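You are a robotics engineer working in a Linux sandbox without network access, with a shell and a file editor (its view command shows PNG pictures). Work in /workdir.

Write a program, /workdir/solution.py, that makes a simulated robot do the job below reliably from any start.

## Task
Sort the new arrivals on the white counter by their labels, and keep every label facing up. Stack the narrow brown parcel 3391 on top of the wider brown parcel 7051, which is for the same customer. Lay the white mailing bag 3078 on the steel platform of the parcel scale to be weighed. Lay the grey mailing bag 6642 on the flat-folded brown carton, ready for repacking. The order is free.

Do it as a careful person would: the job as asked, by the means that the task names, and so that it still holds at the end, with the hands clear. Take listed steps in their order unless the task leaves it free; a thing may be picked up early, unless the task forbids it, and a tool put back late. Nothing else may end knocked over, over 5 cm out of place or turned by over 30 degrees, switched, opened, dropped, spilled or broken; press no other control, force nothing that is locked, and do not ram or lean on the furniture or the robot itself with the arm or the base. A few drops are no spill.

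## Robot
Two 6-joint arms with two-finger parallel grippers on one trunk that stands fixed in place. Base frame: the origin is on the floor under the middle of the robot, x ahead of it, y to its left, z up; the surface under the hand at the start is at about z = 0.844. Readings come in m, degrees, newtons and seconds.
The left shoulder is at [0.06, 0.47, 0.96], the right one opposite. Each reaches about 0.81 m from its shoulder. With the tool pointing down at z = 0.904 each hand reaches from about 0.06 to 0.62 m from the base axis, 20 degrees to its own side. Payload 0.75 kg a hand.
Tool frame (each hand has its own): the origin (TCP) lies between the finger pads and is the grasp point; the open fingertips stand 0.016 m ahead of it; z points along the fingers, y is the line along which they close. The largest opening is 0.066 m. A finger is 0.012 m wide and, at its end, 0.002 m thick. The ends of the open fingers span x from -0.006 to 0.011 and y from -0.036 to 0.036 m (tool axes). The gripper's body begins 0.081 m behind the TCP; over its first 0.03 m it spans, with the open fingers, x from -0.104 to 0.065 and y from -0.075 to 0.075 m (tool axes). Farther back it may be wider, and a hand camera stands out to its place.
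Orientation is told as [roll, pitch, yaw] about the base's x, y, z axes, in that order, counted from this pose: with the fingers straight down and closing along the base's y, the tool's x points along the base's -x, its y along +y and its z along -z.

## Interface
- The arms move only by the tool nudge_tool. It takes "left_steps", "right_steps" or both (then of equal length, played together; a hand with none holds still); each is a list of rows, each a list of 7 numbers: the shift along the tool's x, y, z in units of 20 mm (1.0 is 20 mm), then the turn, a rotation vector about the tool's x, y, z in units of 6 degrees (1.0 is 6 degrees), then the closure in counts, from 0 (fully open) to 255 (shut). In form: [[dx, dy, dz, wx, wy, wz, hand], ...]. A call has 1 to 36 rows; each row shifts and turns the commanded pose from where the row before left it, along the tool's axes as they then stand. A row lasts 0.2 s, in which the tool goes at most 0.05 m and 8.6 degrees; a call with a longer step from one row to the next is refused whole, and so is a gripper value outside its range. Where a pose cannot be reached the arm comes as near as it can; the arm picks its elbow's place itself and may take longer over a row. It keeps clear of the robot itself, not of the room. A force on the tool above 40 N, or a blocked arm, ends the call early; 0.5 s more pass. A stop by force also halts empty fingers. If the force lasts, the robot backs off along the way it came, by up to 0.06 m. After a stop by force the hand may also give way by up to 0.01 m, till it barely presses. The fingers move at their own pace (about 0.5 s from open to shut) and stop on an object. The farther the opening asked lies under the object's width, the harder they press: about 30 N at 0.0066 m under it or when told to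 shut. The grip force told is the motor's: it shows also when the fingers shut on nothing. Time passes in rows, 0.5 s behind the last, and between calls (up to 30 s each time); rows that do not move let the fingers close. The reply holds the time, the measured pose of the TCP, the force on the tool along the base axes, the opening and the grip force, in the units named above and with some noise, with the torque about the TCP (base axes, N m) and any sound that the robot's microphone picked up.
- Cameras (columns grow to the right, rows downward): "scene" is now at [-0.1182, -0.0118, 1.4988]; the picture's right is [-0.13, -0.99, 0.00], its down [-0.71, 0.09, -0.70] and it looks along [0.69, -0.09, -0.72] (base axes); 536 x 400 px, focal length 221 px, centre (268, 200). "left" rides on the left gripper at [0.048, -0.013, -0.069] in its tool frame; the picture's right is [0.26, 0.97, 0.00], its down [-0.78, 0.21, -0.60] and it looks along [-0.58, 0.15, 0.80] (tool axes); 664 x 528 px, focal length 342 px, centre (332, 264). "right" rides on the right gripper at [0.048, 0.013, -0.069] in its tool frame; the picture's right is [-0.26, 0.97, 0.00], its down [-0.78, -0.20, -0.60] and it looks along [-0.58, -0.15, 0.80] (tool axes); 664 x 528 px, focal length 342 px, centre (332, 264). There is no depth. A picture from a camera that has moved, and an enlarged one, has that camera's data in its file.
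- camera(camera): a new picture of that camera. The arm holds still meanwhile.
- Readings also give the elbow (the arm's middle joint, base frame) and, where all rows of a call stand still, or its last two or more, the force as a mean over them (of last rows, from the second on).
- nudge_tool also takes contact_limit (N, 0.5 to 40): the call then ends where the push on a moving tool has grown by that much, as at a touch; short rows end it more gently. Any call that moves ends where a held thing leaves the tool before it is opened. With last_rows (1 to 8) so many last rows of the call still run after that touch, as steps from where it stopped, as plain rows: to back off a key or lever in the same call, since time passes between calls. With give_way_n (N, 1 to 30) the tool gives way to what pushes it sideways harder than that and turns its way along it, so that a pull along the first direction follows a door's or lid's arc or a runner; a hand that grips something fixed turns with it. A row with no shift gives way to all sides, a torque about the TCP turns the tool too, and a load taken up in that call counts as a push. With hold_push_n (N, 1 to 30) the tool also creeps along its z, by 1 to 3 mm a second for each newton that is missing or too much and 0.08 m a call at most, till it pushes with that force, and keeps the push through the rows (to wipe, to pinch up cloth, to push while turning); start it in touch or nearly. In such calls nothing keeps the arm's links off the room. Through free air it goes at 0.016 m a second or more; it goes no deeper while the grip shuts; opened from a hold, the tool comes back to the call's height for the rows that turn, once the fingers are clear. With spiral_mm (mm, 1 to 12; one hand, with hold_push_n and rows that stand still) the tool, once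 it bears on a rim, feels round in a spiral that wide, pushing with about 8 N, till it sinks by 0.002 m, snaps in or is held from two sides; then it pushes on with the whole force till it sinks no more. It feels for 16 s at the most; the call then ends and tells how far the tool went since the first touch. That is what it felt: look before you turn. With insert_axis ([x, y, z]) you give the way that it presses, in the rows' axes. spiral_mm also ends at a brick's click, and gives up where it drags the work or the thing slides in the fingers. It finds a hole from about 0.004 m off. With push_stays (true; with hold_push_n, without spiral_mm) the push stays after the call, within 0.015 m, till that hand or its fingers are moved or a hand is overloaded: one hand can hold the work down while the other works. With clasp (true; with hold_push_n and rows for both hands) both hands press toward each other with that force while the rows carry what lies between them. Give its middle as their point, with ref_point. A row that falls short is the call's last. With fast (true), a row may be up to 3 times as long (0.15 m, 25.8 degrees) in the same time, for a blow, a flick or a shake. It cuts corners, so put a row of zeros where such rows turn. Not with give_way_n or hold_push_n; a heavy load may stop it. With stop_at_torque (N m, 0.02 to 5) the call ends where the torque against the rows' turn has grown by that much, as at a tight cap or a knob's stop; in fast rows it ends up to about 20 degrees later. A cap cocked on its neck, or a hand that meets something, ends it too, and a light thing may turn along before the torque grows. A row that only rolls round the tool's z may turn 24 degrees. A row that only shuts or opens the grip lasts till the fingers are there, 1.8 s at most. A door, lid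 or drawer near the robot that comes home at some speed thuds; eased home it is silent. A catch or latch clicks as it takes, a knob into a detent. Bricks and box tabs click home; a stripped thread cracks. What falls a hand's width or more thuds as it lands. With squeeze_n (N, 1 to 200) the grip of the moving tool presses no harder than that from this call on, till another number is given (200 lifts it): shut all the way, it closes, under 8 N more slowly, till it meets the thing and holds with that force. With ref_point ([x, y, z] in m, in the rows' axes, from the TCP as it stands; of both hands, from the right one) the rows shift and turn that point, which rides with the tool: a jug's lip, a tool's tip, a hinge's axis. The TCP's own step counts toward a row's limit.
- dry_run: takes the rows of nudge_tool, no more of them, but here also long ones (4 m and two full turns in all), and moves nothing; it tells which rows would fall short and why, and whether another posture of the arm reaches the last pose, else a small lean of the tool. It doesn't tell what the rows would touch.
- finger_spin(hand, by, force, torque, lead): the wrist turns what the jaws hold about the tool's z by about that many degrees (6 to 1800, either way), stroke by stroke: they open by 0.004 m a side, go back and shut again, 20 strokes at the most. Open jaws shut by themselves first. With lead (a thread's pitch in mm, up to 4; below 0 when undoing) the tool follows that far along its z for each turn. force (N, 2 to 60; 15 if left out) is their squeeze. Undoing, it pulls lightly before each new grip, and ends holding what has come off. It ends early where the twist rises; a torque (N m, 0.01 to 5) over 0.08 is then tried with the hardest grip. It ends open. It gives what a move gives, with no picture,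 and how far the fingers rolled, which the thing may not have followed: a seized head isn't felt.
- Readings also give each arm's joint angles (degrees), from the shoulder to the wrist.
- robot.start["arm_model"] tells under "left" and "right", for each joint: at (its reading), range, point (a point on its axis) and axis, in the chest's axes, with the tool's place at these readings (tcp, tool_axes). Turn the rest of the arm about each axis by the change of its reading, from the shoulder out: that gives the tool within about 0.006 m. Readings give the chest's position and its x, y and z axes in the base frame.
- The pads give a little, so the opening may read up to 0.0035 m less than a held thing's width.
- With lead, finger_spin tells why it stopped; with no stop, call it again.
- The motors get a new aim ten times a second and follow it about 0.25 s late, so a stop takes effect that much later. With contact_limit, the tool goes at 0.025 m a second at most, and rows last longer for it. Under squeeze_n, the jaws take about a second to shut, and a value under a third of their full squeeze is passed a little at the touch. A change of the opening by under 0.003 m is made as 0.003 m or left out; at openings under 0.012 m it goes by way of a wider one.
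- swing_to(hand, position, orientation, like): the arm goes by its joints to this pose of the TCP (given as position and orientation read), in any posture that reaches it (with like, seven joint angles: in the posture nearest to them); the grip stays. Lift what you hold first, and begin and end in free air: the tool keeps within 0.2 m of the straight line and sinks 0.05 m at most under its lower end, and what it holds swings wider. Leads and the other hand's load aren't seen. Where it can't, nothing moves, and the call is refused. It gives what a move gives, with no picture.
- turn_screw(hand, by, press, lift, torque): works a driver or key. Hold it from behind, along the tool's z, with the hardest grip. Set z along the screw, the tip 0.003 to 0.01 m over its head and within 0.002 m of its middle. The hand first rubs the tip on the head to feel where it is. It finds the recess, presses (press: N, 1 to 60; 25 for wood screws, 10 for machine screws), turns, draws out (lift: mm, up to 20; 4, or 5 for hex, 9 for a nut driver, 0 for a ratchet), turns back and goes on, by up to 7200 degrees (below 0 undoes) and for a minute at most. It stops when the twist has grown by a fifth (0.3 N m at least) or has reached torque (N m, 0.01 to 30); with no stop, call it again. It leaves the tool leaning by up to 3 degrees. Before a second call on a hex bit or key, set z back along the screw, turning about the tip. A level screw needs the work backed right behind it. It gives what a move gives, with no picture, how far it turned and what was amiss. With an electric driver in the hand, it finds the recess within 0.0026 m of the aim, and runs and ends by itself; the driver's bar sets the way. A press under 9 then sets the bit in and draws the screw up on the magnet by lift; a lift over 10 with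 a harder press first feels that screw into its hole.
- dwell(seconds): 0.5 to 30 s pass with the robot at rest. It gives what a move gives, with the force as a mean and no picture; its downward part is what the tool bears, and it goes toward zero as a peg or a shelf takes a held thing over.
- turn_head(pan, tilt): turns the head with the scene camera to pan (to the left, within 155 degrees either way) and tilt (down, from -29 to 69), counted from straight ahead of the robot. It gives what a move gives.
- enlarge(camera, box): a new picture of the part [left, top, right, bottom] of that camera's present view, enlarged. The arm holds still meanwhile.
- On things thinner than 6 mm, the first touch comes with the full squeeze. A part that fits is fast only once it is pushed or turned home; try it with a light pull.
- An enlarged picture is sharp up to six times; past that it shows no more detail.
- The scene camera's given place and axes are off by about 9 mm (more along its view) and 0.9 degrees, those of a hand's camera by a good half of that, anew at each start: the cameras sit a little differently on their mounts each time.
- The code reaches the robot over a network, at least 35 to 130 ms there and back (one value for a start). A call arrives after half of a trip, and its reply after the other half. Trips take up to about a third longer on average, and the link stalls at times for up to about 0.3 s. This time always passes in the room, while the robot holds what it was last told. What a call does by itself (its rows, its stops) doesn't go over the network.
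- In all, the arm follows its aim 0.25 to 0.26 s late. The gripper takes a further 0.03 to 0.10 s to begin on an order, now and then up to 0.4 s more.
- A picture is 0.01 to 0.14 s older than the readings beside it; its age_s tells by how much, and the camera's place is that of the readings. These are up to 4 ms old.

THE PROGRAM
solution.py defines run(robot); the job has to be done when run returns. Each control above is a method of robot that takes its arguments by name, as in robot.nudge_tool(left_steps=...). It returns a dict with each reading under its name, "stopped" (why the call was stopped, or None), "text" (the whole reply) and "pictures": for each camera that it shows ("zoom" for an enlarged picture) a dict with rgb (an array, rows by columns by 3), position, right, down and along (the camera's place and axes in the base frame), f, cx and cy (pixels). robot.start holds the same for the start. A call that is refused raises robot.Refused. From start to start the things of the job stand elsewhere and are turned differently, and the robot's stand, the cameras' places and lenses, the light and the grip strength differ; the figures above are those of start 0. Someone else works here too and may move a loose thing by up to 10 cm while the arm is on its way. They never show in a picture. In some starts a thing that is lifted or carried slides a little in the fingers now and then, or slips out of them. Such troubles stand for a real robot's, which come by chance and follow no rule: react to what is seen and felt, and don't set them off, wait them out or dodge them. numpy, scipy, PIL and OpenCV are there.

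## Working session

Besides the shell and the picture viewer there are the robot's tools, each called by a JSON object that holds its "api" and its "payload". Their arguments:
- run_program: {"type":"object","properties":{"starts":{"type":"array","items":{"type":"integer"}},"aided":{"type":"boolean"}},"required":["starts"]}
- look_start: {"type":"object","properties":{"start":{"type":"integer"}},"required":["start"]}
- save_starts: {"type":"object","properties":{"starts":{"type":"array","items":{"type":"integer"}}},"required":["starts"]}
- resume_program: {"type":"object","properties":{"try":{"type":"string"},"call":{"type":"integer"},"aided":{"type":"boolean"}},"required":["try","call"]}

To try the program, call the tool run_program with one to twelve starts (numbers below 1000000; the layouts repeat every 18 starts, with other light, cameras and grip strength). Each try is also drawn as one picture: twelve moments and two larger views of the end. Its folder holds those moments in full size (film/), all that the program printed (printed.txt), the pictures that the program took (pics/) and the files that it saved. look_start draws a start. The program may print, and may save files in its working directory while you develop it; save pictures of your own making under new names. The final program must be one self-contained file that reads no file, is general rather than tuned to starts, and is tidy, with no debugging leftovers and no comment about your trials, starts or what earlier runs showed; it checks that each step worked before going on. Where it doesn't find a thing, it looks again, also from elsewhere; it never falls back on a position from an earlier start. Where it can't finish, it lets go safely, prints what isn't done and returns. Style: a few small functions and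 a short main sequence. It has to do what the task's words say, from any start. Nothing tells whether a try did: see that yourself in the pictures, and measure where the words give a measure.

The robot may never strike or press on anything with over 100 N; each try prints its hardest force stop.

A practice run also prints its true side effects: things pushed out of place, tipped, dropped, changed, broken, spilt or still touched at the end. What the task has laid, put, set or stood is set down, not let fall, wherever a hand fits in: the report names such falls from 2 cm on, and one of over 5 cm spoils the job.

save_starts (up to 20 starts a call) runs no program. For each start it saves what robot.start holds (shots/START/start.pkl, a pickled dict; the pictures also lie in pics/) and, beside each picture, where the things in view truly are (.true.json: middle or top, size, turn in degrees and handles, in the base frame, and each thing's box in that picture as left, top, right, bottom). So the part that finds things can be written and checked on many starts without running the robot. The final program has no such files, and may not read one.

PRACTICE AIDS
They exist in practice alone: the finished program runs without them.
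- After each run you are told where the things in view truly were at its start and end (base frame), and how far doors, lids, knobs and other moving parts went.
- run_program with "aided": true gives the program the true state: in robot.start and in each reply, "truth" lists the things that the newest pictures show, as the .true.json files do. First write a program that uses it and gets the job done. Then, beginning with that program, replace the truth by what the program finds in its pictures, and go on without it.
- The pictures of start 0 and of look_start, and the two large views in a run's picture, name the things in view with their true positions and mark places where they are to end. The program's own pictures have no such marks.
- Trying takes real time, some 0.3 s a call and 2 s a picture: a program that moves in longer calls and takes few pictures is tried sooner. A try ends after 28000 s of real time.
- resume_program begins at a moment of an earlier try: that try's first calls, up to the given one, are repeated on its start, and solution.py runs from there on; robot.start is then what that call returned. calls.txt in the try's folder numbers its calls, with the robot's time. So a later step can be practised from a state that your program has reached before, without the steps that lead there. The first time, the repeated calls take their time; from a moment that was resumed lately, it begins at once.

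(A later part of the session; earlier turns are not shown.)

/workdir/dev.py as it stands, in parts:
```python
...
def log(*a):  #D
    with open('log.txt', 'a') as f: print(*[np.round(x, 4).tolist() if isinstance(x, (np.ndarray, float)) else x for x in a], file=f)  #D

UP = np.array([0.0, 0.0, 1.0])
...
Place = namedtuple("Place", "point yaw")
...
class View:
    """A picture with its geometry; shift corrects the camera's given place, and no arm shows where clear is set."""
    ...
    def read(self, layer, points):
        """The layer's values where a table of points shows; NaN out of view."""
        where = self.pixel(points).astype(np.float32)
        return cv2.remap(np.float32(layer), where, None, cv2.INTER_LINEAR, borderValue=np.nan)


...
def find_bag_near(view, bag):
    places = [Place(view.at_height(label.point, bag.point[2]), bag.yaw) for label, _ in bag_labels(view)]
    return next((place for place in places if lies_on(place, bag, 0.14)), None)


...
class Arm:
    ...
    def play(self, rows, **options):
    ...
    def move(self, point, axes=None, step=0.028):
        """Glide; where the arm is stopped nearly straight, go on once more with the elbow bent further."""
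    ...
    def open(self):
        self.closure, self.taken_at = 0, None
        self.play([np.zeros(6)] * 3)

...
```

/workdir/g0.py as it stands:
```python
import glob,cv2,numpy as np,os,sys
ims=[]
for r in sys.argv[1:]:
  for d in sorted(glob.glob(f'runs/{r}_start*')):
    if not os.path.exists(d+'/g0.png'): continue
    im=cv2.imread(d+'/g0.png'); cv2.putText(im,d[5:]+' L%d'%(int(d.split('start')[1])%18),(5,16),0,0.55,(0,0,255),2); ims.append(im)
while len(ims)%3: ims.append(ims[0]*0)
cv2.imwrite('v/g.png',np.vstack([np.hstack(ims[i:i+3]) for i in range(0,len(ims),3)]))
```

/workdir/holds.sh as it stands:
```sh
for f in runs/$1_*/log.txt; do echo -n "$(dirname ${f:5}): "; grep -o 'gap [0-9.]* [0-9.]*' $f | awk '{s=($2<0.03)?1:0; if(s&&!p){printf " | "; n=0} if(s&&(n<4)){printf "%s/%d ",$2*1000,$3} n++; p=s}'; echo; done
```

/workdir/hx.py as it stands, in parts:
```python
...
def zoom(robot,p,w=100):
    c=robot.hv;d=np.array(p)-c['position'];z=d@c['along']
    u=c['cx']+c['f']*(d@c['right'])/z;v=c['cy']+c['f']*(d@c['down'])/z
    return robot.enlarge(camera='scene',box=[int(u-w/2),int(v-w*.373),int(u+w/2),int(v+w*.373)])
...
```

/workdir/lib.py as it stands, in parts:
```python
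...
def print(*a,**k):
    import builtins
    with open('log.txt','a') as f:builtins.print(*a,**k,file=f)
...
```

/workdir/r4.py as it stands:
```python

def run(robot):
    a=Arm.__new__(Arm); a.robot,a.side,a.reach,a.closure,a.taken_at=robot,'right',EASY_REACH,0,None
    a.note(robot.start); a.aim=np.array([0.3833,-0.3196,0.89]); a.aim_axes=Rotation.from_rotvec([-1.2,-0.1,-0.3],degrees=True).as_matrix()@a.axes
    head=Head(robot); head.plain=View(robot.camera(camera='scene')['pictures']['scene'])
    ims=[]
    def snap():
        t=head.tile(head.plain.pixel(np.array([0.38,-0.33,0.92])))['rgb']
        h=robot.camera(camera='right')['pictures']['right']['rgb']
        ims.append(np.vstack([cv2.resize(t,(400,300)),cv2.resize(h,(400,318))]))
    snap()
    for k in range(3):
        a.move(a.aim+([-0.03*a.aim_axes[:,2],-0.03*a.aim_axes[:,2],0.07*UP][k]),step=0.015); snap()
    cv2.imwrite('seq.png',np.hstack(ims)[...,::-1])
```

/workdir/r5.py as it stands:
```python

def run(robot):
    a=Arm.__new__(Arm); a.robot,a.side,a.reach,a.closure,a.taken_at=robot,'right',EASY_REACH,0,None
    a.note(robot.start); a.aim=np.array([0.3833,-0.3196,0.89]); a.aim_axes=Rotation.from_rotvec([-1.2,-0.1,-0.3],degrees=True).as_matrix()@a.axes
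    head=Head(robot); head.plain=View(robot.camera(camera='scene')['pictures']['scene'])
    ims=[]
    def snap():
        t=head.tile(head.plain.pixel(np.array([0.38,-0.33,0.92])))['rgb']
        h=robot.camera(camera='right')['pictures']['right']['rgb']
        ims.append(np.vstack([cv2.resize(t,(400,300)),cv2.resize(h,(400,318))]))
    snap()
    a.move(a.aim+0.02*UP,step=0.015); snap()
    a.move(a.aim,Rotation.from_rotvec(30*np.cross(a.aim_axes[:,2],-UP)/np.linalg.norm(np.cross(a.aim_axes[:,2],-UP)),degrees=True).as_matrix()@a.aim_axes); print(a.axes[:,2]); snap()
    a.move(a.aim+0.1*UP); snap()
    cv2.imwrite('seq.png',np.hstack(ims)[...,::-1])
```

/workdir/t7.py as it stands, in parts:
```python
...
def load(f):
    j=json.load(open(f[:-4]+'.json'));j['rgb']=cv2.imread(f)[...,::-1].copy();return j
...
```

View /workdir/v/g.png

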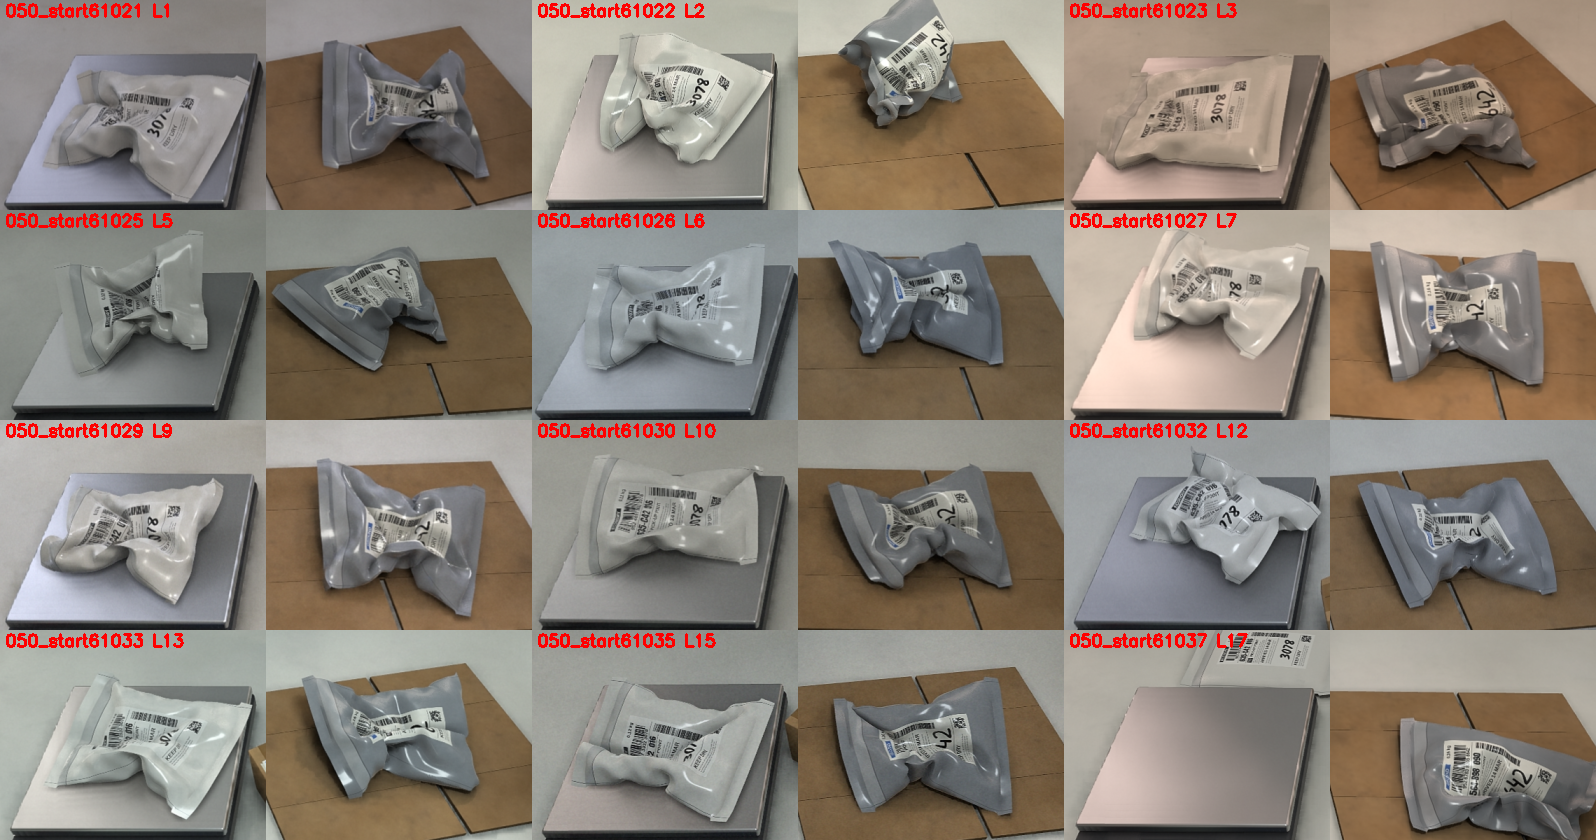

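{"api": "run_program", "payload": {"starts": [64008,64012,64016,64019,64010,64028,64020,64018,64013,64030]}}

```text
start 64008: the program ran to its end; ended at 90 s after 68 calls; force stops 0; side effects: none; picture: runs/051_start64008/film.png
truly, at the start (base frame, m): parcel middle [0.368, -0.059, 0.881], turned 175.0 degrees; parcel middle [0.557, -0.042, 0.891], turned -128.0 degrees; mailing bag middle [0.624, 0.199, 0.854]; scale platform top [0.399, 0.23, 0.888], turned -90.0 degrees; mailing bag middle [0.641, -0.33, 0.857]; flat-folded carton middle [0.38, -0.37, 0.847], turned -90.0 degrees; scale tare key middle [0.254, 0.15, 0.877], slid to -0.0 (shut 0.0, open 0.002); parcel scale middle [0.37, 0.23, 0.866], turned -90.0 degrees; scale power switch middle [0.255, 0.315, 0.879], turned to 12.0 degrees (shut -12.0, open 12.0)
truly, at the end (base frame, m): parcel middle [0.368, -0.059, 0.881], turned 175.0 degrees; parcel middle [0.557, -0.042, 0.891], turned -128.0 degrees; mailing bag middle [0.407, 0.228, 0.911]; scale platform top [0.399, 0.23, 0.888], turned -90.0 degrees; mailing bag middle [0.375, -0.369, 0.884]; flat-folded carton middle [0.38, -0.37, 0.847], turned -90.0 degrees; scale power switch middle [0.255, 0.315, 0.879], turned to 12.0 degrees (shut -12.0, open 12.0); parcel scale middle [0.37, 0.23, 0.866], turned -90.0 degrees; scale tare key middle [0.254, 0.15, 0.877], slid to -0.0 (shut 0.0, open 0.002)
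truly, parts that move: scale tare key slides from 0 (shut) to 2 (open) mm: -0 at the start, -0 to -0 on the way, -0 at the end; scale power switch turns from -12 (shut) to 12 (open) degrees: 12 at the start, 12 to 12 on the way, 12 at the end

start 64012: the program ran to its end; ended at 85 s after 67 calls; force stops 0; side effects: none; picture: runs/051_start64012/film.png
truly, at the start (base frame, m): parcel middle [0.396, -0.112, 0.881], turned 135.0 degrees; parcel middle [0.592, -0.085, 0.891], turned -172.0 degrees; mailing bag middle [0.624, 0.148, 0.854]; scale platform top [0.399, 0.18, 0.888], turned -90.0 degrees; mailing bag middle [0.641, -0.38, 0.857]; flat-folded carton middle [0.38, -0.42, 0.847], turned -90.0 degrees; scale tare key middle [0.254, 0.1, 0.877], slid to -0.0 (shut 0.0, open 0.002); parcel scale middle [0.37, 0.18, 0.866], turned -90.0 degrees; scale power switch middle [0.255, 0.265, 0.879], turned to 12.0 degrees (shut -12.0, open 12.0)
truly, at the end (base frame, m): parcel middle [0.396, -0.112, 0.881], turned 135.0 degrees; parcel middle [0.592, -0.085, 0.891], turned -172.0 degrees; mailing bag middle [0.408, 0.172, 0.907]; scale platform top [0.399, 0.18, 0.888], turned -90.0 degrees; mailing bag middle [0.409, -0.406, 0.875]; flat-folded carton middle [0.38, -0.42, 0.847], turned -90.0 degrees; scale power switch middle [0.255, 0.265, 0.879], turned to 12.0 degrees (shut -12.0, open 12.0); parcel scale middle [0.37, 0.18, 0.866], turned -90.0 degrees; scale tare key middle [0.254, 0.1, 0.877], slid to -0.0 (shut 0.0, open 0.002)
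truly, parts that move: scale tare key slides from 0 (shut) to 2 (open) mm: -0 at the start, -0 to -0 on the way, -0 at the end; scale power switch turns from -12 (shut) to 12 (open) degrees: 12 at the start, 12 to 12 on the way, 12 at the end

start 64016: the program ran to its end; ended at 90 s after 70 calls; force stops 0; side effects: none; picture: runs/051_start64016/film.png
truly, at the start (base frame, m): parcel middle [0.395, -0.016, 0.881], turned 44.0 degrees; parcel middle [0.619, -0.05, 0.891], turned 52.0 degrees; mailing bag middle [0.624, 0.198, 0.854]; scale platform top [0.399, 0.23, 0.888], turned -90.0 degrees; mailing bag middle [0.641, -0.33, 0.857]; flat-folded carton middle [0.38, -0.37, 0.847], turned -90.0 degrees; scale tare key middle [0.254, 0.15, 0.877], slid to -0.0 (shut 0.0, open 0.002); parcel scale middle [0.37, 0.23, 0.866], turned -90.0 degrees; scale power switch middle [0.255, 0.315, 0.879], turned to 12.0 degrees (shut -12.0, open 12.0)
truly, at the end (base frame, m): parcel middle [0.395, -0.016, 0.881], turned 44.0 degrees; parcel middle [0.619, -0.05, 0.891], turned 52.0 degrees; mailing bag middle [0.42, 0.227, 0.916]; scale platform top [0.399, 0.23, 0.888], turned -90.0 degrees; mailing bag middle [0.383, -0.36, 0.873]; flat-folded carton middle [0.38, -0.37, 0.847], turned -90.0 degrees; scale power switch middle [0.255, 0.315, 0.879], turned to 12.0 degrees (shut -12.0, open 12.0); parcel scale middle [0.37, 0.23, 0.866], turned -90.0 degrees; scale tare key middle [0.254, 0.15, 0.877], slid to -0.0 (shut 0.0, open 0.002)
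truly, parts that move: scale tare key slides from 0 (shut) to 2 (open) mm: -0 at the start, -0 to -0 on the way, -0 at the end; scale power switch turns from -12 (shut) to 12 (open) degrees: 12 at the start, 12 to 12 on the way, 12 at the end

start 64019: the program ran to its end; ended at 99 s after 78 calls; force stops 0; side effects: none; picture: runs/051_start64019/film.png
truly, at the start (base frame, m): parcel middle [0.321, 0.032, 0.881], turned 0.0 degrees; parcel middle [0.555, 0.028, 0.891], turned -75.0 degrees; mailing bag middle [0.624, 0.249, 0.854]; scale platform top [0.399, 0.28, 0.888], turned -90.0 degrees; mailing bag middle [0.641, -0.28, 0.857]; flat-folded carton middle [0.38, -0.32, 0.847], turned -90.0 degrees; scale tare key middle [0.254, 0.2, 0.877], slid to -0.0 (shut 0.0, open 0.002); parcel scale middle [0.37, 0.28, 0.866], turned -90.0 degrees; scale power switch middle [0.255, 0.365, 0.879], turned to 12.0 degrees (shut -12.0, open 12.0)
truly, at the end (base frame, m): parcel middle [0.321, 0.032, 0.881], turned 0.0 degrees; parcel middle [0.555, 0.028, 0.891], turned -75.0 degrees; mailing bag middle [0.426, 0.265, 0.91]; scale platform top [0.399, 0.28, 0.888], turned -90.0 degrees; mailing bag middle [0.379, -0.306, 0.872]; flat-folded carton middle [0.38, -0.32, 0.847], turned -90.0 degrees; scale power switch middle [0.255, 0.365, 0.879], turned to 12.0 degrees (shut -12.0, open 12.0); parcel scale middle [0.37, 0.28, 0.866], turned -90.0 degrees; scale tare key middle [0.254, 0.2, 0.877], slid to -0.0 (shut 0.0, open 0.002)
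truly, parts that move: scale tare key slides from 0 (shut) to 2 (open) mm: -0 at the start, -0 to -0 on the way, -0 at the end; scale power switch turns from -12 (shut) to 12 (open) degrees: 12 at the start, 12 to 12 on the way, 12 at the end

start 64010: the program ran to its end; ended at 85 s after 68 calls; force stops 0; side effects: none; picture: runs/051_start64010/film.png
truly, at the start (base frame, m): parcel middle [0.309, -0.114, 0.881], turned 157.0 degrees; parcel middle [0.531, -0.09, 0.891], turned 164.0 degrees; mailing bag middle [0.624, 0.148, 0.854]; scale platform top [0.399, 0.18, 0.888], turned -90.0 degrees; mailing bag middle [0.638, -0.382, 0.855]; flat-folded carton middle [0.413, -0.419, 0.847], turned -85.0 degrees; scale tare key middle [0.254, 0.1, 0.877], slid to -0.0 (shut 0.0, open 0.002); parcel scale middle [0.37, 0.18, 0.866], turned -90.0 degrees; scale power switch middle [0.255, 0.265, 0.879], turned to 12.0 degrees (shut -12.0, open 12.0)
truly, at the end (base frame, m): parcel middle [0.309, -0.114, 0.881], turned 157.0 degrees; parcel middle [0.531, -0.09, 0.891], turned 164.0 degrees; mailing bag middle [0.418, 0.175, 0.908]; scale platform top [0.399, 0.18, 0.888], turned -90.0 degrees; mailing bag middle [0.429, -0.415, 0.88]; flat-folded carton middle [0.413, -0.419, 0.847], turned -85.0 degrees; scale power switch middle [0.255, 0.265, 0.879], turned to 12.0 degrees (shut -12.0, open 12.0); parcel scale middle [0.37, 0.18, 0.866], turned -90.0 degrees; scale tare key middle [0.254, 0.1, 0.877], slid to -0.0 (shut 0.0, open 0.002)
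truly, parts that move: scale tare key slides from 0 (shut) to 2 (open) mm: -0 at the start, -0 to -0 on the way, -0 at the end; scale power switch turns from -12 (shut) to 12 (open) degrees: 12 at the start, 12 to 12 on the way, 12 at the end

start 64028: the program ran to its end; ended at 86 s after 67 calls; force stops 0; side effects: none; picture: runs/051_start64028/film.png
truly, at the start (base frame, m): parcel middle [0.309, -0.114, 0.881], turned 157.0 degrees; parcel middle [0.531, -0.09, 0.891], turned 164.0 degrees; mailing bag middle [0.624, 0.148, 0.854]; scale platform top [0.399, 0.18, 0.888], turned -90.0 degrees; mailing bag middle [0.638, -0.382, 0.855]; flat-folded carton middle [0.413, -0.419, 0.847], turned -85.0 degrees; scale tare key middle [0.254, 0.1, 0.877], slid to -0.0 (shut 0.0, open 0.002); parcel scale middle [0.37, 0.18, 0.866], turned -90.0 degrees; scale power switch middle [0.255, 0.265, 0.879], turned to 12.0 degrees (shut -12.0, open 12.0)
truly, at the end (base frame, m): parcel middle [0.309, -0.114, 0.881], turned 157.0 degrees; parcel middle [0.531, -0.09, 0.891], turned 164.0 degrees; mailing bag middle [0.409, 0.18, 0.913]; mailing bag middle [0.446, -0.416, 0.876]; flat-folded carton middle [0.413, -0.419, 0.847], turned -85.0 degrees; scale power switch middle [0.255, 0.265, 0.879], turned to 12.0 degrees (shut -12.0, open 12.0); parcel scale middle [0.37, 0.18, 0.866], turned -90.0 degrees; scale tare key middle [0.254, 0.1, 0.877], slid to -0.0 (shut 0.0, open 0.002)
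truly, parts that move: scale tare key slides from 0 (shut) to 2 (open) mm: -0 at the start, -0 to -0 on the way, -0 at the end; scale power switch turns from -12 (shut) to 12 (open) degrees: 12 at the start, 12 to 12 on the way, 12 at the end

start 64020: the program ran to its end; ended at 88 s after 69 calls; force stops 0; side effects: none; picture: runs/051_start64020/film.png
truly, at the start (base frame, m): parcel middle [0.321, 0.046, 0.881], turned 17.0 degrees; parcel middle [0.575, 0.01, 0.891], turned -125.0 degrees; mailing bag middle [0.624, 0.249, 0.854]; scale platform top [0.399, 0.28, 0.888], turned -90.0 degrees; mailing bag middle [0.638, -0.282, 0.855]; flat-folded carton middle [0.412, -0.315, 0.847], turned 95.0 degrees; scale tare key middle [0.254, 0.2, 0.877], slid to -0.0 (shut 0.0, open 0.002); parcel scale middle [0.37, 0.28, 0.866], turned -90.0 degrees; scale power switch middle [0.255, 0.365, 0.879], turned to 12.0 degrees (shut -12.0, open 12.0)
truly, at the end (base frame, m): parcel middle [0.321, 0.046, 0.881], turned 17.0 degrees; parcel middle [0.575, 0.01, 0.891], turned -125.0 degrees; mailing bag middle [0.414, 0.279, 0.905]; mailing bag middle [0.41, -0.314, 0.873]; flat-folded carton middle [0.412, -0.315, 0.847], turned 95.0 degrees; scale power switch middle [0.255, 0.365, 0.879], turned to 12.0 degrees (shut -12.0, open 12.0); parcel scale middle [0.37, 0.28, 0.866], turned -90.0 degrees; scale tare key middle [0.254, 0.2, 0.877], slid to -0.0 (shut 0.0, open 0.002)
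truly, parts that move: scale tare key slides from 0 (shut) to 2 (open) mm: -0 at the start, -0 to -0 on the way, -0 at the end; scale power switch turns from -12 (shut) to 12 (open) degrees: 12 at the start, 12 to 12 on the way, 12 at the end

start 64018: the program ran to its end; ended at 88 s after 69 calls; force stops 0; side effects: none; picture: runs/051_start64018/film.png
truly, at the start (base frame, m): parcel middle [0.322, 0.017, 0.881], turned -62.0 degrees; parcel middle [0.623, 0.003, 0.891], turned 114.0 degrees; mailing bag middle [0.624, 0.248, 0.854]; scale platform top [0.399, 0.28, 0.888], turned -90.0 degrees; mailing bag middle [0.639, -0.285, 0.855]; flat-folded carton middle [0.427, -0.333, 0.847], turned -91.0 degrees; scale tare key middle [0.254, 0.2, 0.877], slid to -0.0 (shut 0.0, open 0.002); parcel scale middle [0.37, 0.28, 0.866], turned -90.0 degrees; scale power switch middle [0.255, 0.365, 0.879], turned to 12.0 degrees (shut -12.0, open 12.0)
truly, at the end (base frame, m): parcel middle [0.322, 0.017, 0.881], turned -62.0 degrees; parcel middle [0.623, 0.003, 0.891], turned 114.0 degrees; mailing bag middle [0.407, 0.28, 0.913]; scale platform top [0.399, 0.28, 0.888], turned -90.0 degrees; mailing bag middle [0.429, -0.315, 0.873]; flat-folded carton middle [0.426, -0.333, 0.847], turned -91.0 degrees; scale power switch middle [0.255, 0.365, 0.879], turned to 12.0 degrees (shut -12.0, open 12.0); parcel scale middle [0.37, 0.28, 0.866], turned -90.0 degrees; scale tare key middle [0.254, 0.2, 0.877], slid to -0.0 (shut 0.0, open 0.002)
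truly, parts that move: scale tare key slides from 0 (shut) to 2 (open) mm: -0 at the start, -0 to -0 on the way, -0 at the end; scale power switch turns from -12 (shut) to 12 (open) degrees: 12 at the start, 12 to 12 on the way, 12 at the end

start 64013: the program ran to its end; ended at 84 s after 66 calls; force stops 0; side effects: none; picture: runs/051_start64013/film.png
truly, at the start (base frame, m): parcel middle [0.369, 0.084, 0.881], turned 74.0 degrees; parcel middle [0.651, 0.141, 0.891], turned 88.0 degrees; mailing bag middle [0.674, 0.348, 0.854]; scale platform top [0.449, 0.38, 0.888], turned -90.0 degrees; mailing bag middle [0.688, -0.182, 0.855]; flat-folded carton middle [0.46, -0.226, 0.847], turned -86.0 degrees; scale tare key middle [0.304, 0.3, 0.877], slid to -0.0 (shut 0.0, open 0.002); parcel scale middle [0.42, 0.38, 0.866], turned -90.0 degrees; scale power switch middle [0.305, 0.465, 0.879], turned to 12.0 degrees (shut -12.0, open 12.0)
truly, at the end (base frame, m): parcel middle [0.369, 0.084, 0.881], turned 74.0 degrees; parcel middle [0.651, 0.141, 0.891], turned 88.0 degrees; mailing bag middle [0.451, 0.368, 0.905]; scale platform top [0.449, 0.38, 0.888], turned -90.0 degrees; mailing bag middle [0.438, -0.203, 0.87]; flat-folded carton middle [0.46, -0.226, 0.847], turned -86.0 degrees; scale power switch middle [0.305, 0.465, 0.879], turned to 12.0 degrees (shut -12.0, open 12.0); scale tare key middle [0.304, 0.3, 0.877], slid to -0.0 (shut 0.0, open 0.002); parcel scale middle [0.42, 0.38, 0.866], turned -90.0 degrees
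truly, parts that move: scale tare key slides from 0 (shut) to 2 (open) mm: -0 at the start, -0 to -0 on the way, -0 at the end; scale power switch turns from -12 (shut) to 12 (open) degrees: 12 at the start, 12 to 12 on the way, 12 at the end

start 64030: the program ran to its end; ended at 83 s after 66 calls; force stops 0; side effects: none; picture: runs/051_start64030/film.png
truly, at the start (base frame, m): parcel middle [0.396, -0.112, 0.881], turned 135.0 degrees; parcel middle [0.592, -0.085, 0.891], turned -172.0 degrees; mailing bag middle [0.624, 0.148, 0.854]; scale platform top [0.399, 0.18, 0.888], turned -90.0 degrees; mailing bag middle [0.641, -0.38, 0.857]; flat-folded carton middle [0.38, -0.42, 0.847], turned -90.0 degrees; scale tare key middle [0.254, 0.1, 0.877], slid to -0.0 (shut 0.0, open 0.002); parcel scale middle [0.37, 0.18, 0.866], turned -90.0 degrees; scale power switch middle [0.255, 0.265, 0.879], turned to 12.0 degrees (shut -12.0, open 12.0)
truly, at the end (base frame, m): parcel middle [0.396, -0.112, 0.881], turned 135.0 degrees; parcel middle [0.592, -0.085, 0.891], turned -172.0 degrees; mailing bag middle [0.399, 0.175, 0.907]; scale platform top [0.399, 0.18, 0.888], turned -90.0 degrees; mailing bag middle [0.403, -0.433, 0.888]; flat-folded carton middle [0.38, -0.42, 0.847], turned -90.0 degrees; scale power switch middle [0.255, 0.265, 0.879], turned to 12.0 degrees (shut -12.0, open 12.0); parcel scale middle [0.37, 0.18, 0.866], turned -90.0 degrees; scale tare key middle [0.254, 0.1, 0.877], slid to -0.0 (shut 0.0, open 0.002)
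truly, parts that move: scale tare key slides from 0 (shut) to 2 (open) mm: -0 at the start, -0 to -0 on the way, -0 at the end; scale power switch turns from -12 (shut) to 12 (open) degrees: 12 at the start, 12 to 12 on the way, 12 at the end
```

```bash
cd /workdir && python3 g0.py 051; bash holds.sh 051; python3 - <<'E'
import glob,re,numpy as np
R=[]
for f in sorted(glob.glob('runs/0[234]*_start*/log.txt')):
    for l in open(f):
        if l.startswith('narrow by hand'):
            v=[np.array(eval(x)) for x in re.findall(r'\[.*?\]',l)]
            R.append((np.hypot(*(v[0]-v[1])[:2]), np.hypot(*(v[0]-v[2])[:2]) if len(v)>2 else np.nan, np.hypot(*(v[1]-v[2])[:2]) if len(v)>2 else np.nan,f[5:-8]))
print(len(R), 'no glance', sum(np.isnan(r[1]) for r in R))
for r in sorted(R,reverse=True)[:14]: print(np.round(r[:3],3),r[3])
print('by glance'); 
for r in sorted([r for r in R if np.isfinite(r[2])],key=lambda r:-r[2])[:6]: print(np.round(r[:3],3),r[3])
E
```

```text
051_start64008:  | 12.9/26 12.5/25 12.5/25 12.5/24  | 21.1/26 16/28 16/27 16/28 
051_start64010:  | 20/32 18.1/26 18.4/27 18.4/26  | 20.5/32 20/30 20/30 20/30 
051_start64012:  | 8.6/26 8.2/25 8.2/24 8.2/24  | 13.4/29 12.4/29 13.4/28 12.7/28 
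051_start64013:  | 12.7/25 10.8/23 10.8/22 10.6/20  | 13.9/21 13.7/20 13.2/19 13.7/20 
051_start64016:  | 12.2/31 11.6/29 11.3/28 11.3/27  | 18/32 13/33 12.8/32 12.2/32 
051_start64018:  | 18.5/26 17.8/26 18.1/26 17.8/26  | 13.3/25 12.9/24 12.9/25 12.9/24 
051_start64019:  | 20/27 18.2/22 18.2/22 17.9/21  | 14.7/24 13.8/22 13.3/20 13.5/22 
051_start64020:  | 11.7/25 9.9/19 9.9/20 9.9/20  | 18.9/25 12.2/25 12.1/24 12.1/24 
051_start64028:  | 11/33 10.8/33 10.6/32 10.3/31  | 13.1/32 12.2/28 12.4/29 12.2/28 
051_start64030:  | 11.6/33 11.3/33 10.8/32 10.1/32  | 7.2/24 2/32 1.8/33 2/33 
101 no glance 31
[0.076 0.015 0.077] 036_start119
[0.059 0.01  0.065] 036_start124
[0.058 0.023 0.051] 035_start114
[0.04  0.015 0.055] 025_start8
[0.038   nan   nan] 040_start50018
[0.028   nan   nan] 035_start115
[0.027 0.027 0.001] 040_start50019
[0.027   nan   nan] 037_start30083
[0.026   nan   nan] 023_start7
[0.025   nan   nan] 022_start7
[0.025 0.025 0.   ] 035_start110
[0.025 0.023 0.002] 039_start40020
[0.024 0.024 0.001] 022_start2
[0.024   nan   nan] 038_start113
by glance
[0.076 0.015 0.077] 036_start119
[0.059 0.01  0.065] 036_start124
[0.04  0.015 0.055] 025_start8
[0.058 0.023 0.051] 035_start114
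[0.014 0.013 0.002] 038_start125
[0.025 0.023 0.002] 039_start40020
```

View /workdir/v/g.png

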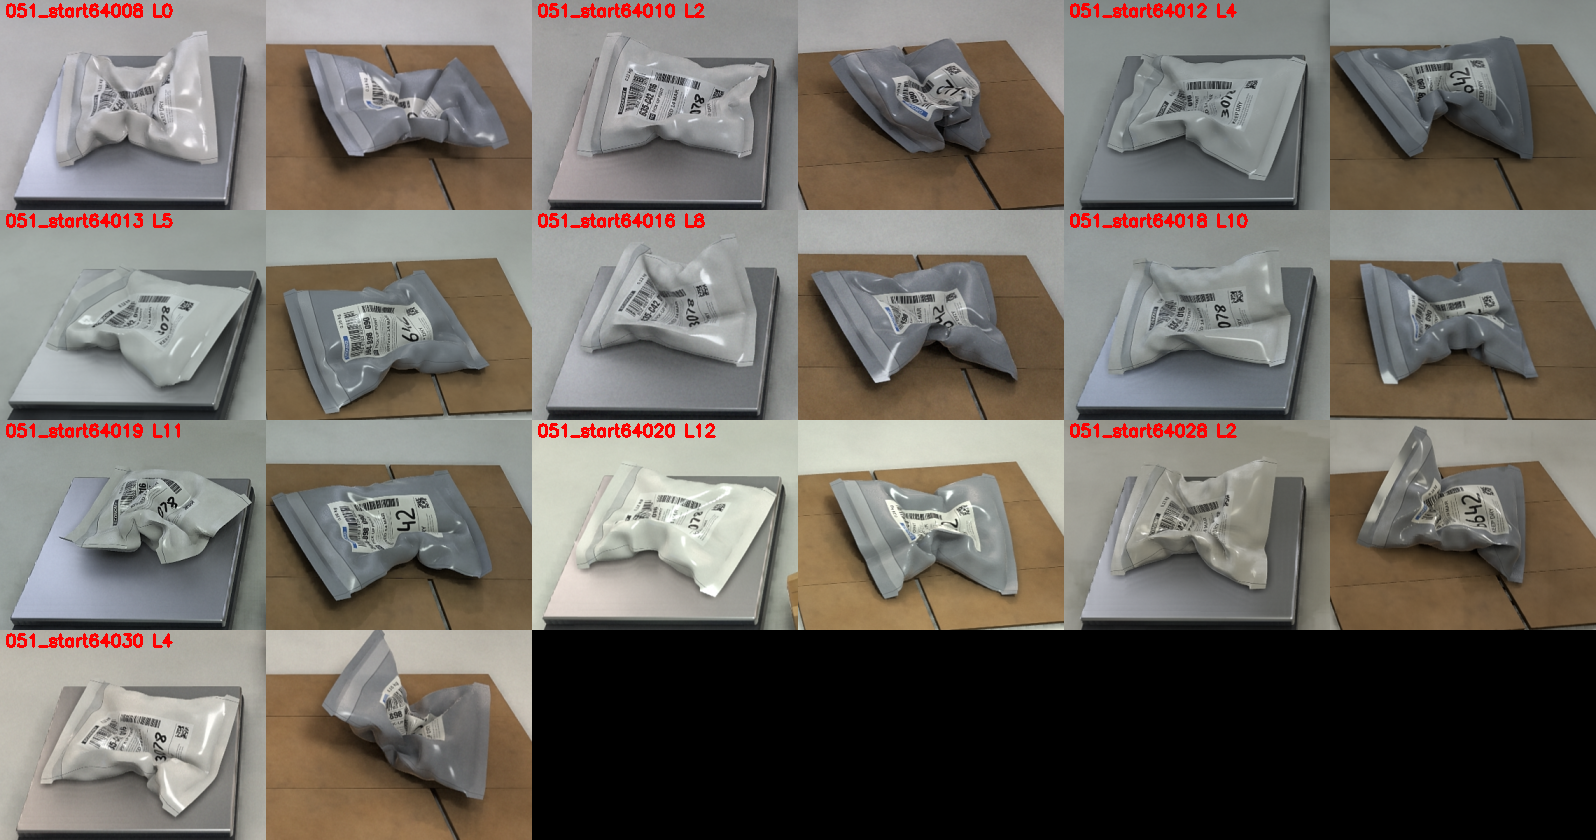

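```bash
cd /workdir && python3 - <<'E'
import glob,re,numpy as np
R=[]
for r in ('039','040','050','051'):
  for f in sorted(glob.glob(f'runs/{r}_start*/log.txt')):
    L=open(f).read().splitlines()
    for i,l in enumerate(L):
        if l.startswith('pinch'):
            lean=int(l.split(',')[-1].strip(' )')); hand=None; zs=[]; gaps=[]
            for m in L[i+1:]:
                if m.startswith(('pinch','THING','SETBACK')): break
                if m.startswith('bag') and 'hand' in m: hand=[np.array(eval(x)) for x in re.findall(r'\[.*?\]',m)]
                if ' F [' in m:
                    aim,err,rot,F=[np.array(eval(x)) for x in re.findall(r'\[.*?\]',m)[:4]]
                    g=float(m.split('gap ')[1].split()[0])
                    if g<0.04: gaps.append(g*1000); zs.append((aim+err/1000,err,m.split()[0]))
                    elif gaps: break
            if len(gaps)>2 and hand:
                p,err,s=zs[0]
                R.append((min(gaps[:3]),gaps[0],f[5:-8],int(f.split('start')[1].split('/')[0])%18,s,lean,round((p[2]-0.844)*1000),round(err[2]),round((p[0]-hand[-1][0])*1000),len(hand)))
R.sort()
print('min3 first run L side lean z lag dx seen')
for r in R[:14]: print(*[round(x,1) if isinstance(x,float) else x for x in r])
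A=np.array([[r[0],r[6],r[7],r[8],r[5]] for r in R],float)
print(len(R),np.percentile(A,[5,25,50,75,95],axis=0))
E
```

```text
min3 first run L side lean z lag dx seen
1.8 7.2 051_start64030 4 r 0 28 14 -39 2
3.2 7.3 040_start50004 0 r 0 27 13 -42 2
6.0 9.6 039_start40016 2 l 21 22 16 -41 2
6.5 7.1 050_start61033 13 l 0 17 15 -40 2
7.4 7.4 050_start61022 2 l 15 21 15 -40 2
7.9 10.8 050_start61022 2 r 0 19 13 -37 2
8.2 8.6 051_start64012 4 l 27 26 16 -40 2
8.2 8.8 050_start61021 1 l 0 18 16 -38 2
8.4 21.0 040_start50007 3 l 0 18 16 -38 2
8.5 15.7 040_start50019 15 l 0 18 12 -41 2
8.8 11.6 039_start40018 4 r 0 18 16 -40 2
8.8 12.6 050_start61033 13 r 0 19 17 -39 2
9.0 9.0 039_start40003 7 l 0 18 16 -38 2
9.0 9.6 040_start50011 7 l 0 17 15 -38 2
91 [[  7.65  17.    12.   -52.     0.  ]
 [  9.9   18.    13.   -41.     0.  ]
 [ 11.2   19.    15.   -40.     0.  ]
 [ 12.7   20.5   16.   -39.    19.5 ]
 [ 18.35  27.5   17.5  -38.    42.  ]]
```

```bash
cd /workdir && python3 - <<'E'
import glob,re,numpy as np
R=[]
for r in ('039','040','043','044','045','046','050','051'):
  for f in sorted(glob.glob(f'runs/{r}_start*/log.txt')):
    L=open(f).read().splitlines()
    for i,l in enumerate(L):
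        if l.startswith('pinch'):
            lean=int(l.split(',')[-1].strip(' )')); hand=None; zs=[]; gaps=[]; path=[]
            for m in L[i+1:]:
                if m.startswith(('pinch','THING','SETBACK')): break
                if m.startswith('bag') and 'hand' in m: hand=[np.array(eval(x)) for x in re.findall(r'\[.*?\]',m)]
                if ' F [' in m:
                    aim,err,rot,F=[np.array(eval(x)) for x in re.findall(r'\[.*?\]',m)[:4]]
                    g=float(m.split('gap ')[1].split()[0])
                    if g<0.04: gaps.append(g*1000); zs.append((aim+err/1000,err,m.split()[0]))
                    elif gaps: break
                    elif aim[2]<0.875: path.append((round((aim[2]-0.844)*1000+err[2]),round(err[2])))
            if len(gaps)>2 and hand:
                p,err,s=zs[0]
                R.append((round((p[2]-0.844)*1000),round(min(gaps[:3]),1),round(gaps[0],1),f[5:-8],int(f.split('start')[1].split('/')[0])%18,s,lean,round((p[0]-hand[-1][0])*1000),path[-5:]))
R.sort(reverse=True)
print('z min3 first run L side lean dx (z,lag)')
for r in R:
    if r[0]>=22: print(*r)
print('thick, lower')
for r in R:
    if r[0]<22 and r[4] in (0,4,8,11) and r[5]=='r': print(*r[:8])
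E
```

```text
z min3 first run L side lean dx (z,lag)
31 10.6 10.6 050_start61025 5 r 42 -47 [(35, 9), (35, 13), (32, 14), (32, 18)]
31 0.7 8.0 046_start63010 10 r 12 -30 [(33, 7), (32, 10), (31, 13), (31, 17)]
30 11.2 13.6 039_start40019 5 r 45 -53 [(34, 8), (33, 11), (30, 12), (30, 16)]
29 13.2 13.9 051_start64013 5 r 39 -55 [(31, 5), (29, 7), (29, 11), (28, 14)]
29 10.6 11.8 044_start50009 5 r 39 -45 [(35, 9), (34, 12), (33, 15), (33, 18)]
29 2.3 2.6 046_start63013 13 r 12 -30 [(32, 6), (31, 9), (31, 13), (29, 15)]
28 11.8 11.8 039_start30059 17 l 45 -46 [(29, 3), (29, 7), (29, 11), (28, 14)]
28 11.6 20.6 046_start63003 3 r 33 -33 [(35, 9), (35, 12), (34, 16), (34, 20)]
28 2.7 11.4 044_start50021 17 l 30 -43 [(32, 6), (29, 7), (27, 9), (26, 12)]
28 1.8 7.2 051_start64030 4 r 0 -39 [(31, 5), (30, 8), (29, 11), (28, 14)]
28 1.1 12.2 044_start50008 4 l 27 -42 [(33, 7), (29, 7), (28, 10), (29, 14)]
28 0.0 1.0 046_start63005 5 r 45 -37 [(39, 13), (38, 16), (37, 19), (35, 21)]
27 11.0 11.6 039_start30041 17 l 36 -56 [(31, 5), (29, 7), (28, 10), (27, 13)]
27 9.4 9.4 039_start30095 17 l 33 -42 [(30, 4), (29, 7), (27, 9), (27, 13)]
27 3.2 7.3 040_start50004 0 r 0 -42 [(33, 7), (30, 8), (28, 10), (28, 14)]
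26 11.6 12.2 039_start40018 4 l 21 -40 [(32, 6), (29, 7), (26, 8), (25, 11), (25, 15)]
26 10.6 11.0 051_start64028 2 l 39 -40 [(35, 9), (31, 9), (26, 8), (26, 12), (26, 16)]
26 8.2 8.6 051_start64012 4 l 27 -40 [(34, 8), (30, 8), (28, 10), (27, 13), (26, 16)]
26 2.3 8.0 044_start50008 4 r 0 -42 [(32, 6), (30, 8), (29, 11), (28, 14)]
26 1.2 1.4 046_start63012 12 r 27 -32 [(36, 10), (34, 12), (34, 16), (33, 19)]
25 10.8 11.6 051_start64030 4 l 21 -43 [(31, 5), (29, 7), (26, 8), (25, 11), (25, 15)]
25 10.3 10.6 040_start50008 4 l 21 -41 [(29, 3), (29, 7), (27, 9), (25, 11), (25, 15)]
24 10.9 11.9 044_start50006 2 l 24 -39 [(30, 8), (26, 8), (23, 9), (23, 13), (23, 17)]
23 18.1 20.0 051_start64010 2 l 27 -40 [(30, 8), (26, 8), (23, 9), (24, 14), (23, 17)]
23 11.5 16.8 040_start50006 2 l 24 -42 [(33, 7), (28, 6), (24, 6), (23, 9), (23, 12)]
23 0.5 5.7 046_start63017 17 r 42 -37 [(32, 6), (32, 10), (31, 13), (30, 16)]
22 12.5 13.2 050_start61023 3 r 18 -51 [(29, 7), (24, 6), (22, 8), (22, 12), (21, 15)]
22 12.5 12.9 051_start64008 0 l 15 -40 [(29, 7), (25, 6), (22, 8), (21, 10), (20, 14)]
22 12.2 18.2 044_start50016 12 r 9 -39 [(29, 7), (26, 8), (23, 8), (21, 11), (20, 14)]
22 11.9 20.2 040_start50007 3 r 24 -41 [(29, 7), (24, 6), (22, 8), (22, 12), (22, 16)]
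22 11.6 12.7 044_start50007 3 r 21 -40 [(28, 6), (25, 7), (23, 9), (22, 12), (22, 16)]
22 11.1 12.0 044_start50021 17 r 42 -45 [(29, 3), (26, 4), (24, 6), (24, 10), (22, 12)]
22 6.0 9.6 039_start40016 2 l 21 -41 [(29, 7), (26, 8), (23, 9), (23, 13), (23, 17)]
thick, lower
21 1.2 1.2 045_start63008 8 r 0 -33
20 3.2 3.5 045_start63004 4 r 0 -29
19 12.2 12.4 045_start63000 0 r 0 -32
19 11.8 11.9 045_start61006 4 r 0 -41
19 9.9 11.2 044_start50004 0 r 0 -43
19 6.5 8.4 045_start63011 11 r 12 -30
19 5.2 15.7 045_start62014 4 r 0 -39
18 16.0 21.1 051_start64008 0 r 0 -39
18 13.7 14.8 040_start50015 11 r 3 -39
18 13.3 14.3 039_start116 8 r 0 -39
18 12.8 18.0 051_start64016 8 r 0 -39
18 12.4 13.4 051_start64012 4 r 0 -39
18 12.2 12.9 045_start62010 0 r 0 -37
18 10.8 12.0 044_start50012 8 r 0 -39
18 10.3 11.7 045_start62003 11 r 15 -37
18 10.2 10.2 045_start62000 8 r 0 -38
18 9.7 11.4 039_start40022 8 r 0 -38
18 9.3 11.2 045_start61013 11 r 9 -40
18 9.2 11.2 039_start40004 8 r 0 -38
18 9.2 9.5 045_start61002 0 r 0 -38
18 9.1 9.6 045_start61010 8 r 0 -39
18 9.1 9.5 040_start50008 4 r 0 -39
18 8.8 11.6 039_start40018 4 r 0 -40
17 13.3 14.7 051_start64019 11 r 3 -40
17 11.2 12.2 044_start50015 11 r 3 -39
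```

```bash
cd /workdir && grep -E '^(THING|servo|narrow by|wide|panorama|SETBACK|find_box 0.164)' runs/040_start50018/log.txt | cut -c1-170 | head -32; grep -c 'narrow by.*glance None' runs/039_*/log.txt runs/040_*/log.txt | grep -v ':0'; for f in runs/039_*/log.txt runs/040_*/log.txt; do grep -B1 'narrow by' $f | grep find_box | awk '{printf "%s ", $NF}'; done
```

```text
panorama [0.3546, -0.3912, 0.8269, 0.0, 0.0, -88.94] 0.9312 [-0.0216, 0.0, 0.0231]
find_box 0.164 0.918 [0.2833, -0.0001, 0.9187, 0.0, 0.0, 15.7129] 0.7734
find_box 0.164 1.012 [0.2458, 0.0031, 1.0179, 0.0, 0.0, -163.134] 0.4097
THING narrow [0.2838, -0.0001, 0.918] 15.7129
THING wide [0.5179, 0.0202, 0.938] -171.2534
THING white [0.585, 0.245, 0.87] 90.0
THING platform [0.3658, 0.2841, 0.888] 89.541
THING grey [0.5998, -0.2858, 0.87] 92.2906
THING carton [0.3329, -0.391, 0.85] 91.024
servo [0.3225, 0.0031, 0.9234, -2.2635, -0.8291, 15.4393] 0.6276 error [56.9191, -4.6274, -40.8908]
servo [0.3234, 0.0043, 0.9212, -2.5787, -0.8588, 15.0635] 0.5996 error [1.9566, -1.5126, -14.4193]
servo [0.3214, 0.0041, 0.922, -2.0736, -0.4373, 15.8356] 0.5588 error [-1.2015, 0.2424, 0.9616]
find_box 0.164 0.918 [0.4387, 0.0181, 0.924, 0.0, 0.0, -80.0812] 0.299
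narrow by hand [0.3213, 0.0044, 0.922] survey [0.2838, -0.0001, 0.918] glance None
wide [0.5554, 0.0248, 0.938] glance [0.557, 0.024, 0.938] 3.891
panorama [0.3706, -0.3866, 0.8496, 0.0, 0.0, -88.9131] 0.9325 [0.0155, 0.0046, 0.0235]
find_box 0.164 0.918 [0.6845, 0.0404, 0.9239, 0.0, 0.0, 39.7427] 0.4426
find_box 0.164 1.012 [0.5716, 0.0248, 1.0061, 0.0, 0.0, 41.1802] 0.7313
THING narrow [0.5638, 0.0246, 1.012] 41.1802
THING wide [0.5543, 0.0254, 0.938] 6.9042
THING white [0.623, 0.249, 0.87] 90.0
THING platform [0.4031, 0.2889, 0.888] 89.5616
THING grey [0.6378, -0.2803, 0.87] 92.0454
THING carton [0.3703, -0.3868, 0.85] 91.0669
panorama [0.3703, -0.3867, 0.8499, 0.0, 0.0, 91.0705] 0.931 [0.0155, 0.0046, 0.0236]
find_box 0.164 0.918 [0.6845, 0.0405, 0.924, 0.0, 0.0, 39.587] 0.4394
find_box 0.164 1.012 [0.5713, 0.0248, 1.0063, 0.0, 0.0, 41.2451] 0.732
THING narrow [0.5638, 0.0245, 1.012] 41.2451
THING wide [0.5532, 0.0261, 0.938] 6.935
THING white [0.3917, 0.2737, 0.93] 90.0
THING platform [0.4031, 0.2889, 0.888] 89.571
THING grey [0.6378, -0.2803, 0.87] 92.0454
runs/039_start40003/log.txt:1
runs/039_start40019/log.txt:1
runs/039_start40020/log.txt:1
runs/040_start50005/log.txt:1
runs/040_start50011/log.txt:1
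runs/040_start50014/log.txt:1
runs/040_start50018/log.txt:1
0.7308 0.5469 0.566 0.5372 0.5024 0.3469 0.6731 0.5657 0.5426 0.3803 0.4772 0.4292 0.7044 0.6283 0.317 0.5074 0.7261 0.5192 0.3228 0.6133 0.3402 0.5424 0.5748 0.299 0.6451 
```

```bash
cd /workdir && python3 - <<'E'
s=open('r4.py').read()
i=s.index('    snap()\n    for k')
s=s[:i]+'''    a.move(a.aim+0.12*UP); snap()
    a.move(a.aim-0.09*UP); snap()
    a.play([[0,0,0,0,0,s*4] for s in (1,1,-1,-1,-1,-1,1,1)]); snap()
    a.move(a.aim+0.09*UP); snap()
    cv2.imwrite('seq.png',cv2.resize(np.hstack(ims)[...,::-1],None,fx=0.75,fy=0.75))
'''
open('r5.py','w').write(s)
E
cat dev.py r5.py > solution.py
```

```text
(no output)
```

{"api": "resume_program", "payload": {"try": "046_start63006", "call": 39}}

```text
start 63006: the program ran to its end; ended at 53 s after 13 calls; force stops 0; side effects: none; picture: runs/052_start63006/film.png
truly, at the start (base frame, m): parcel middle [0.393, 0.126, 0.881], turned 58.0 degrees; parcel middle [0.66, 0.112, 0.891], turned 47.0 degrees; mailing bag middle [0.624, 0.349, 0.854]; scale platform top [0.399, 0.38, 0.888], turned -90.0 degrees; mailing bag middle [0.638, -0.182, 0.855]; flat-folded carton middle [0.394, -0.308, 0.847], turned -90.0 degrees; scale tare key middle [0.254, 0.3, 0.877], slid to -0.0 (shut 0.0, open 0.002); parcel scale middle [0.37, 0.38, 0.866], turned -90.0 degrees; scale power switch middle [0.255, 0.465, 0.879], turned to 12.0 degrees (shut -12.0, open 12.0)
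truly, at the end (base frame, m): parcel middle [0.393, 0.126, 0.881], turned 58.0 degrees; parcel middle [0.66, 0.112, 0.891], turned 47.0 degrees; mailing bag middle [0.624, 0.349, 0.854]; scale platform top [0.399, 0.38, 0.888], turned -90.0 degrees; mailing bag middle [0.447, -0.336, 0.875]; flat-folded carton middle [0.394, -0.308, 0.847], turned -90.0 degrees; scale power switch middle [0.255, 0.465, 0.879], turned to 12.0 degrees (shut -12.0, open 12.0); parcel scale middle [0.37, 0.38, 0.866], turned -90.0 degrees; scale tare key middle [0.254, 0.3, 0.877], slid to -0.0 (shut 0.0, open 0.002)
truly, parts that move: scale tare key slides from 0 (shut) to 2 (open) mm: -0 at the start, -0 to -0 on the way, -0 at the end; scale power switch turns from -12 (shut) to 12 (open) degrees: 12 at the start, 12 to 12 on the way, 12 at the end
```

View /workdir/runs/052_start63006/seq.png

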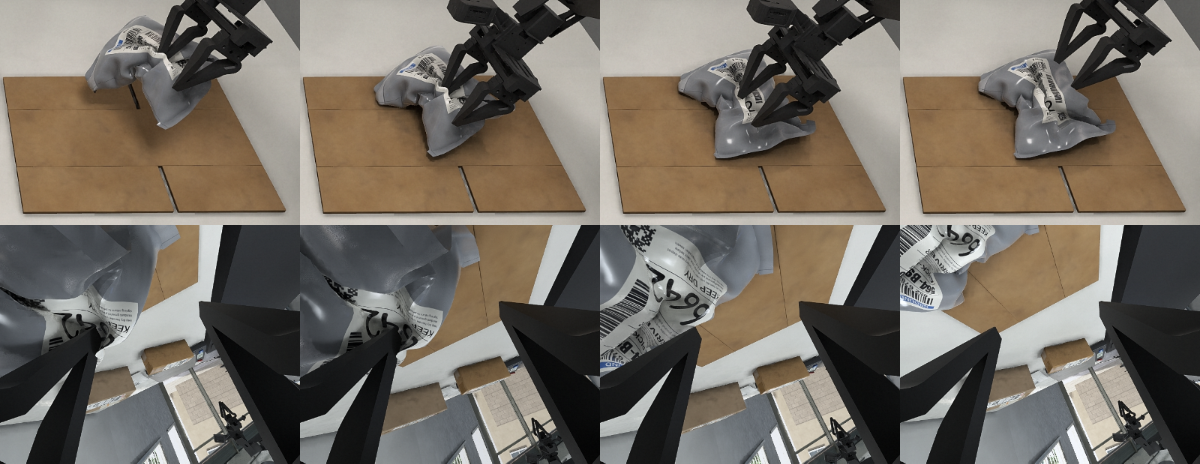

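```bash
cd /workdir && python3 - <<'E'
import dev,fin,glob,numpy as np,cv2,json,os
dev.log=lambda *a: print('   ',*[np.round(x,3) for x in a[1:]])
for r in ('047','048','049','052'):
    fs=sorted(glob.glob(f'runs/{r}_start63006/pics/*zoom.png'))
    for f in (fs[0],fs[-1]):
        p=fin.load(f); p['rgb']=p['rgb'][...,::-1]
        v=dev.View(p,np.array([-0.0021,0,0.0023]))
        print(f[5:])
        s=dev.find_bag_near(v,dev.Place(np.array([0.3952,-0.3247,0.85+0.042]),90))
        print('  ->',s and np.round(s.point-[0.3952,-0.3247,0],3))
E
```

```text
047_start63006/pics/049_zoom.png
    [ 0.453 -0.306  0.87 ] 1418 0.754 0.772 -0.053
  -> [0.036 0.029 0.892]
047_start63006/pics/058_zoom.png
    [ 0.462 -0.341  0.87 ] 2127 0.846 0.64 -0.06
  -> [ 0.051 -0.     0.892]
048_start63006/pics/050_zoom.png
    [ 0.453 -0.306  0.87 ] 1396 0.76 0.77 -0.055
  -> [0.036 0.03  0.892]
048_start63006/pics/059_zoom.png
    [ 0.593 -0.42   0.87 ] 2021 0.689 0.689 -0.038
  -> None
049_start63006/pics/050_zoom.png
    [ 0.453 -0.306  0.87 ] 1412 0.751 0.775 -0.054
  -> [0.036 0.029 0.892]
049_start63006/pics/059_zoom.png
    [ 0.577 -0.362  0.87 ] 1512 0.749 0.738 -0.049
  -> None
052_start63006/pics/051_zoom.png
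    [ 0.578 -0.39   0.87 ] 1538 0.689 0.712 -0.046
  -> None
052_start63006/pics/061_zoom.png
    [ 0.474 -0.347  0.87 ] 2515 0.748 0.728 -0.062
  -> [ 0.073 -0.003  0.892]
```

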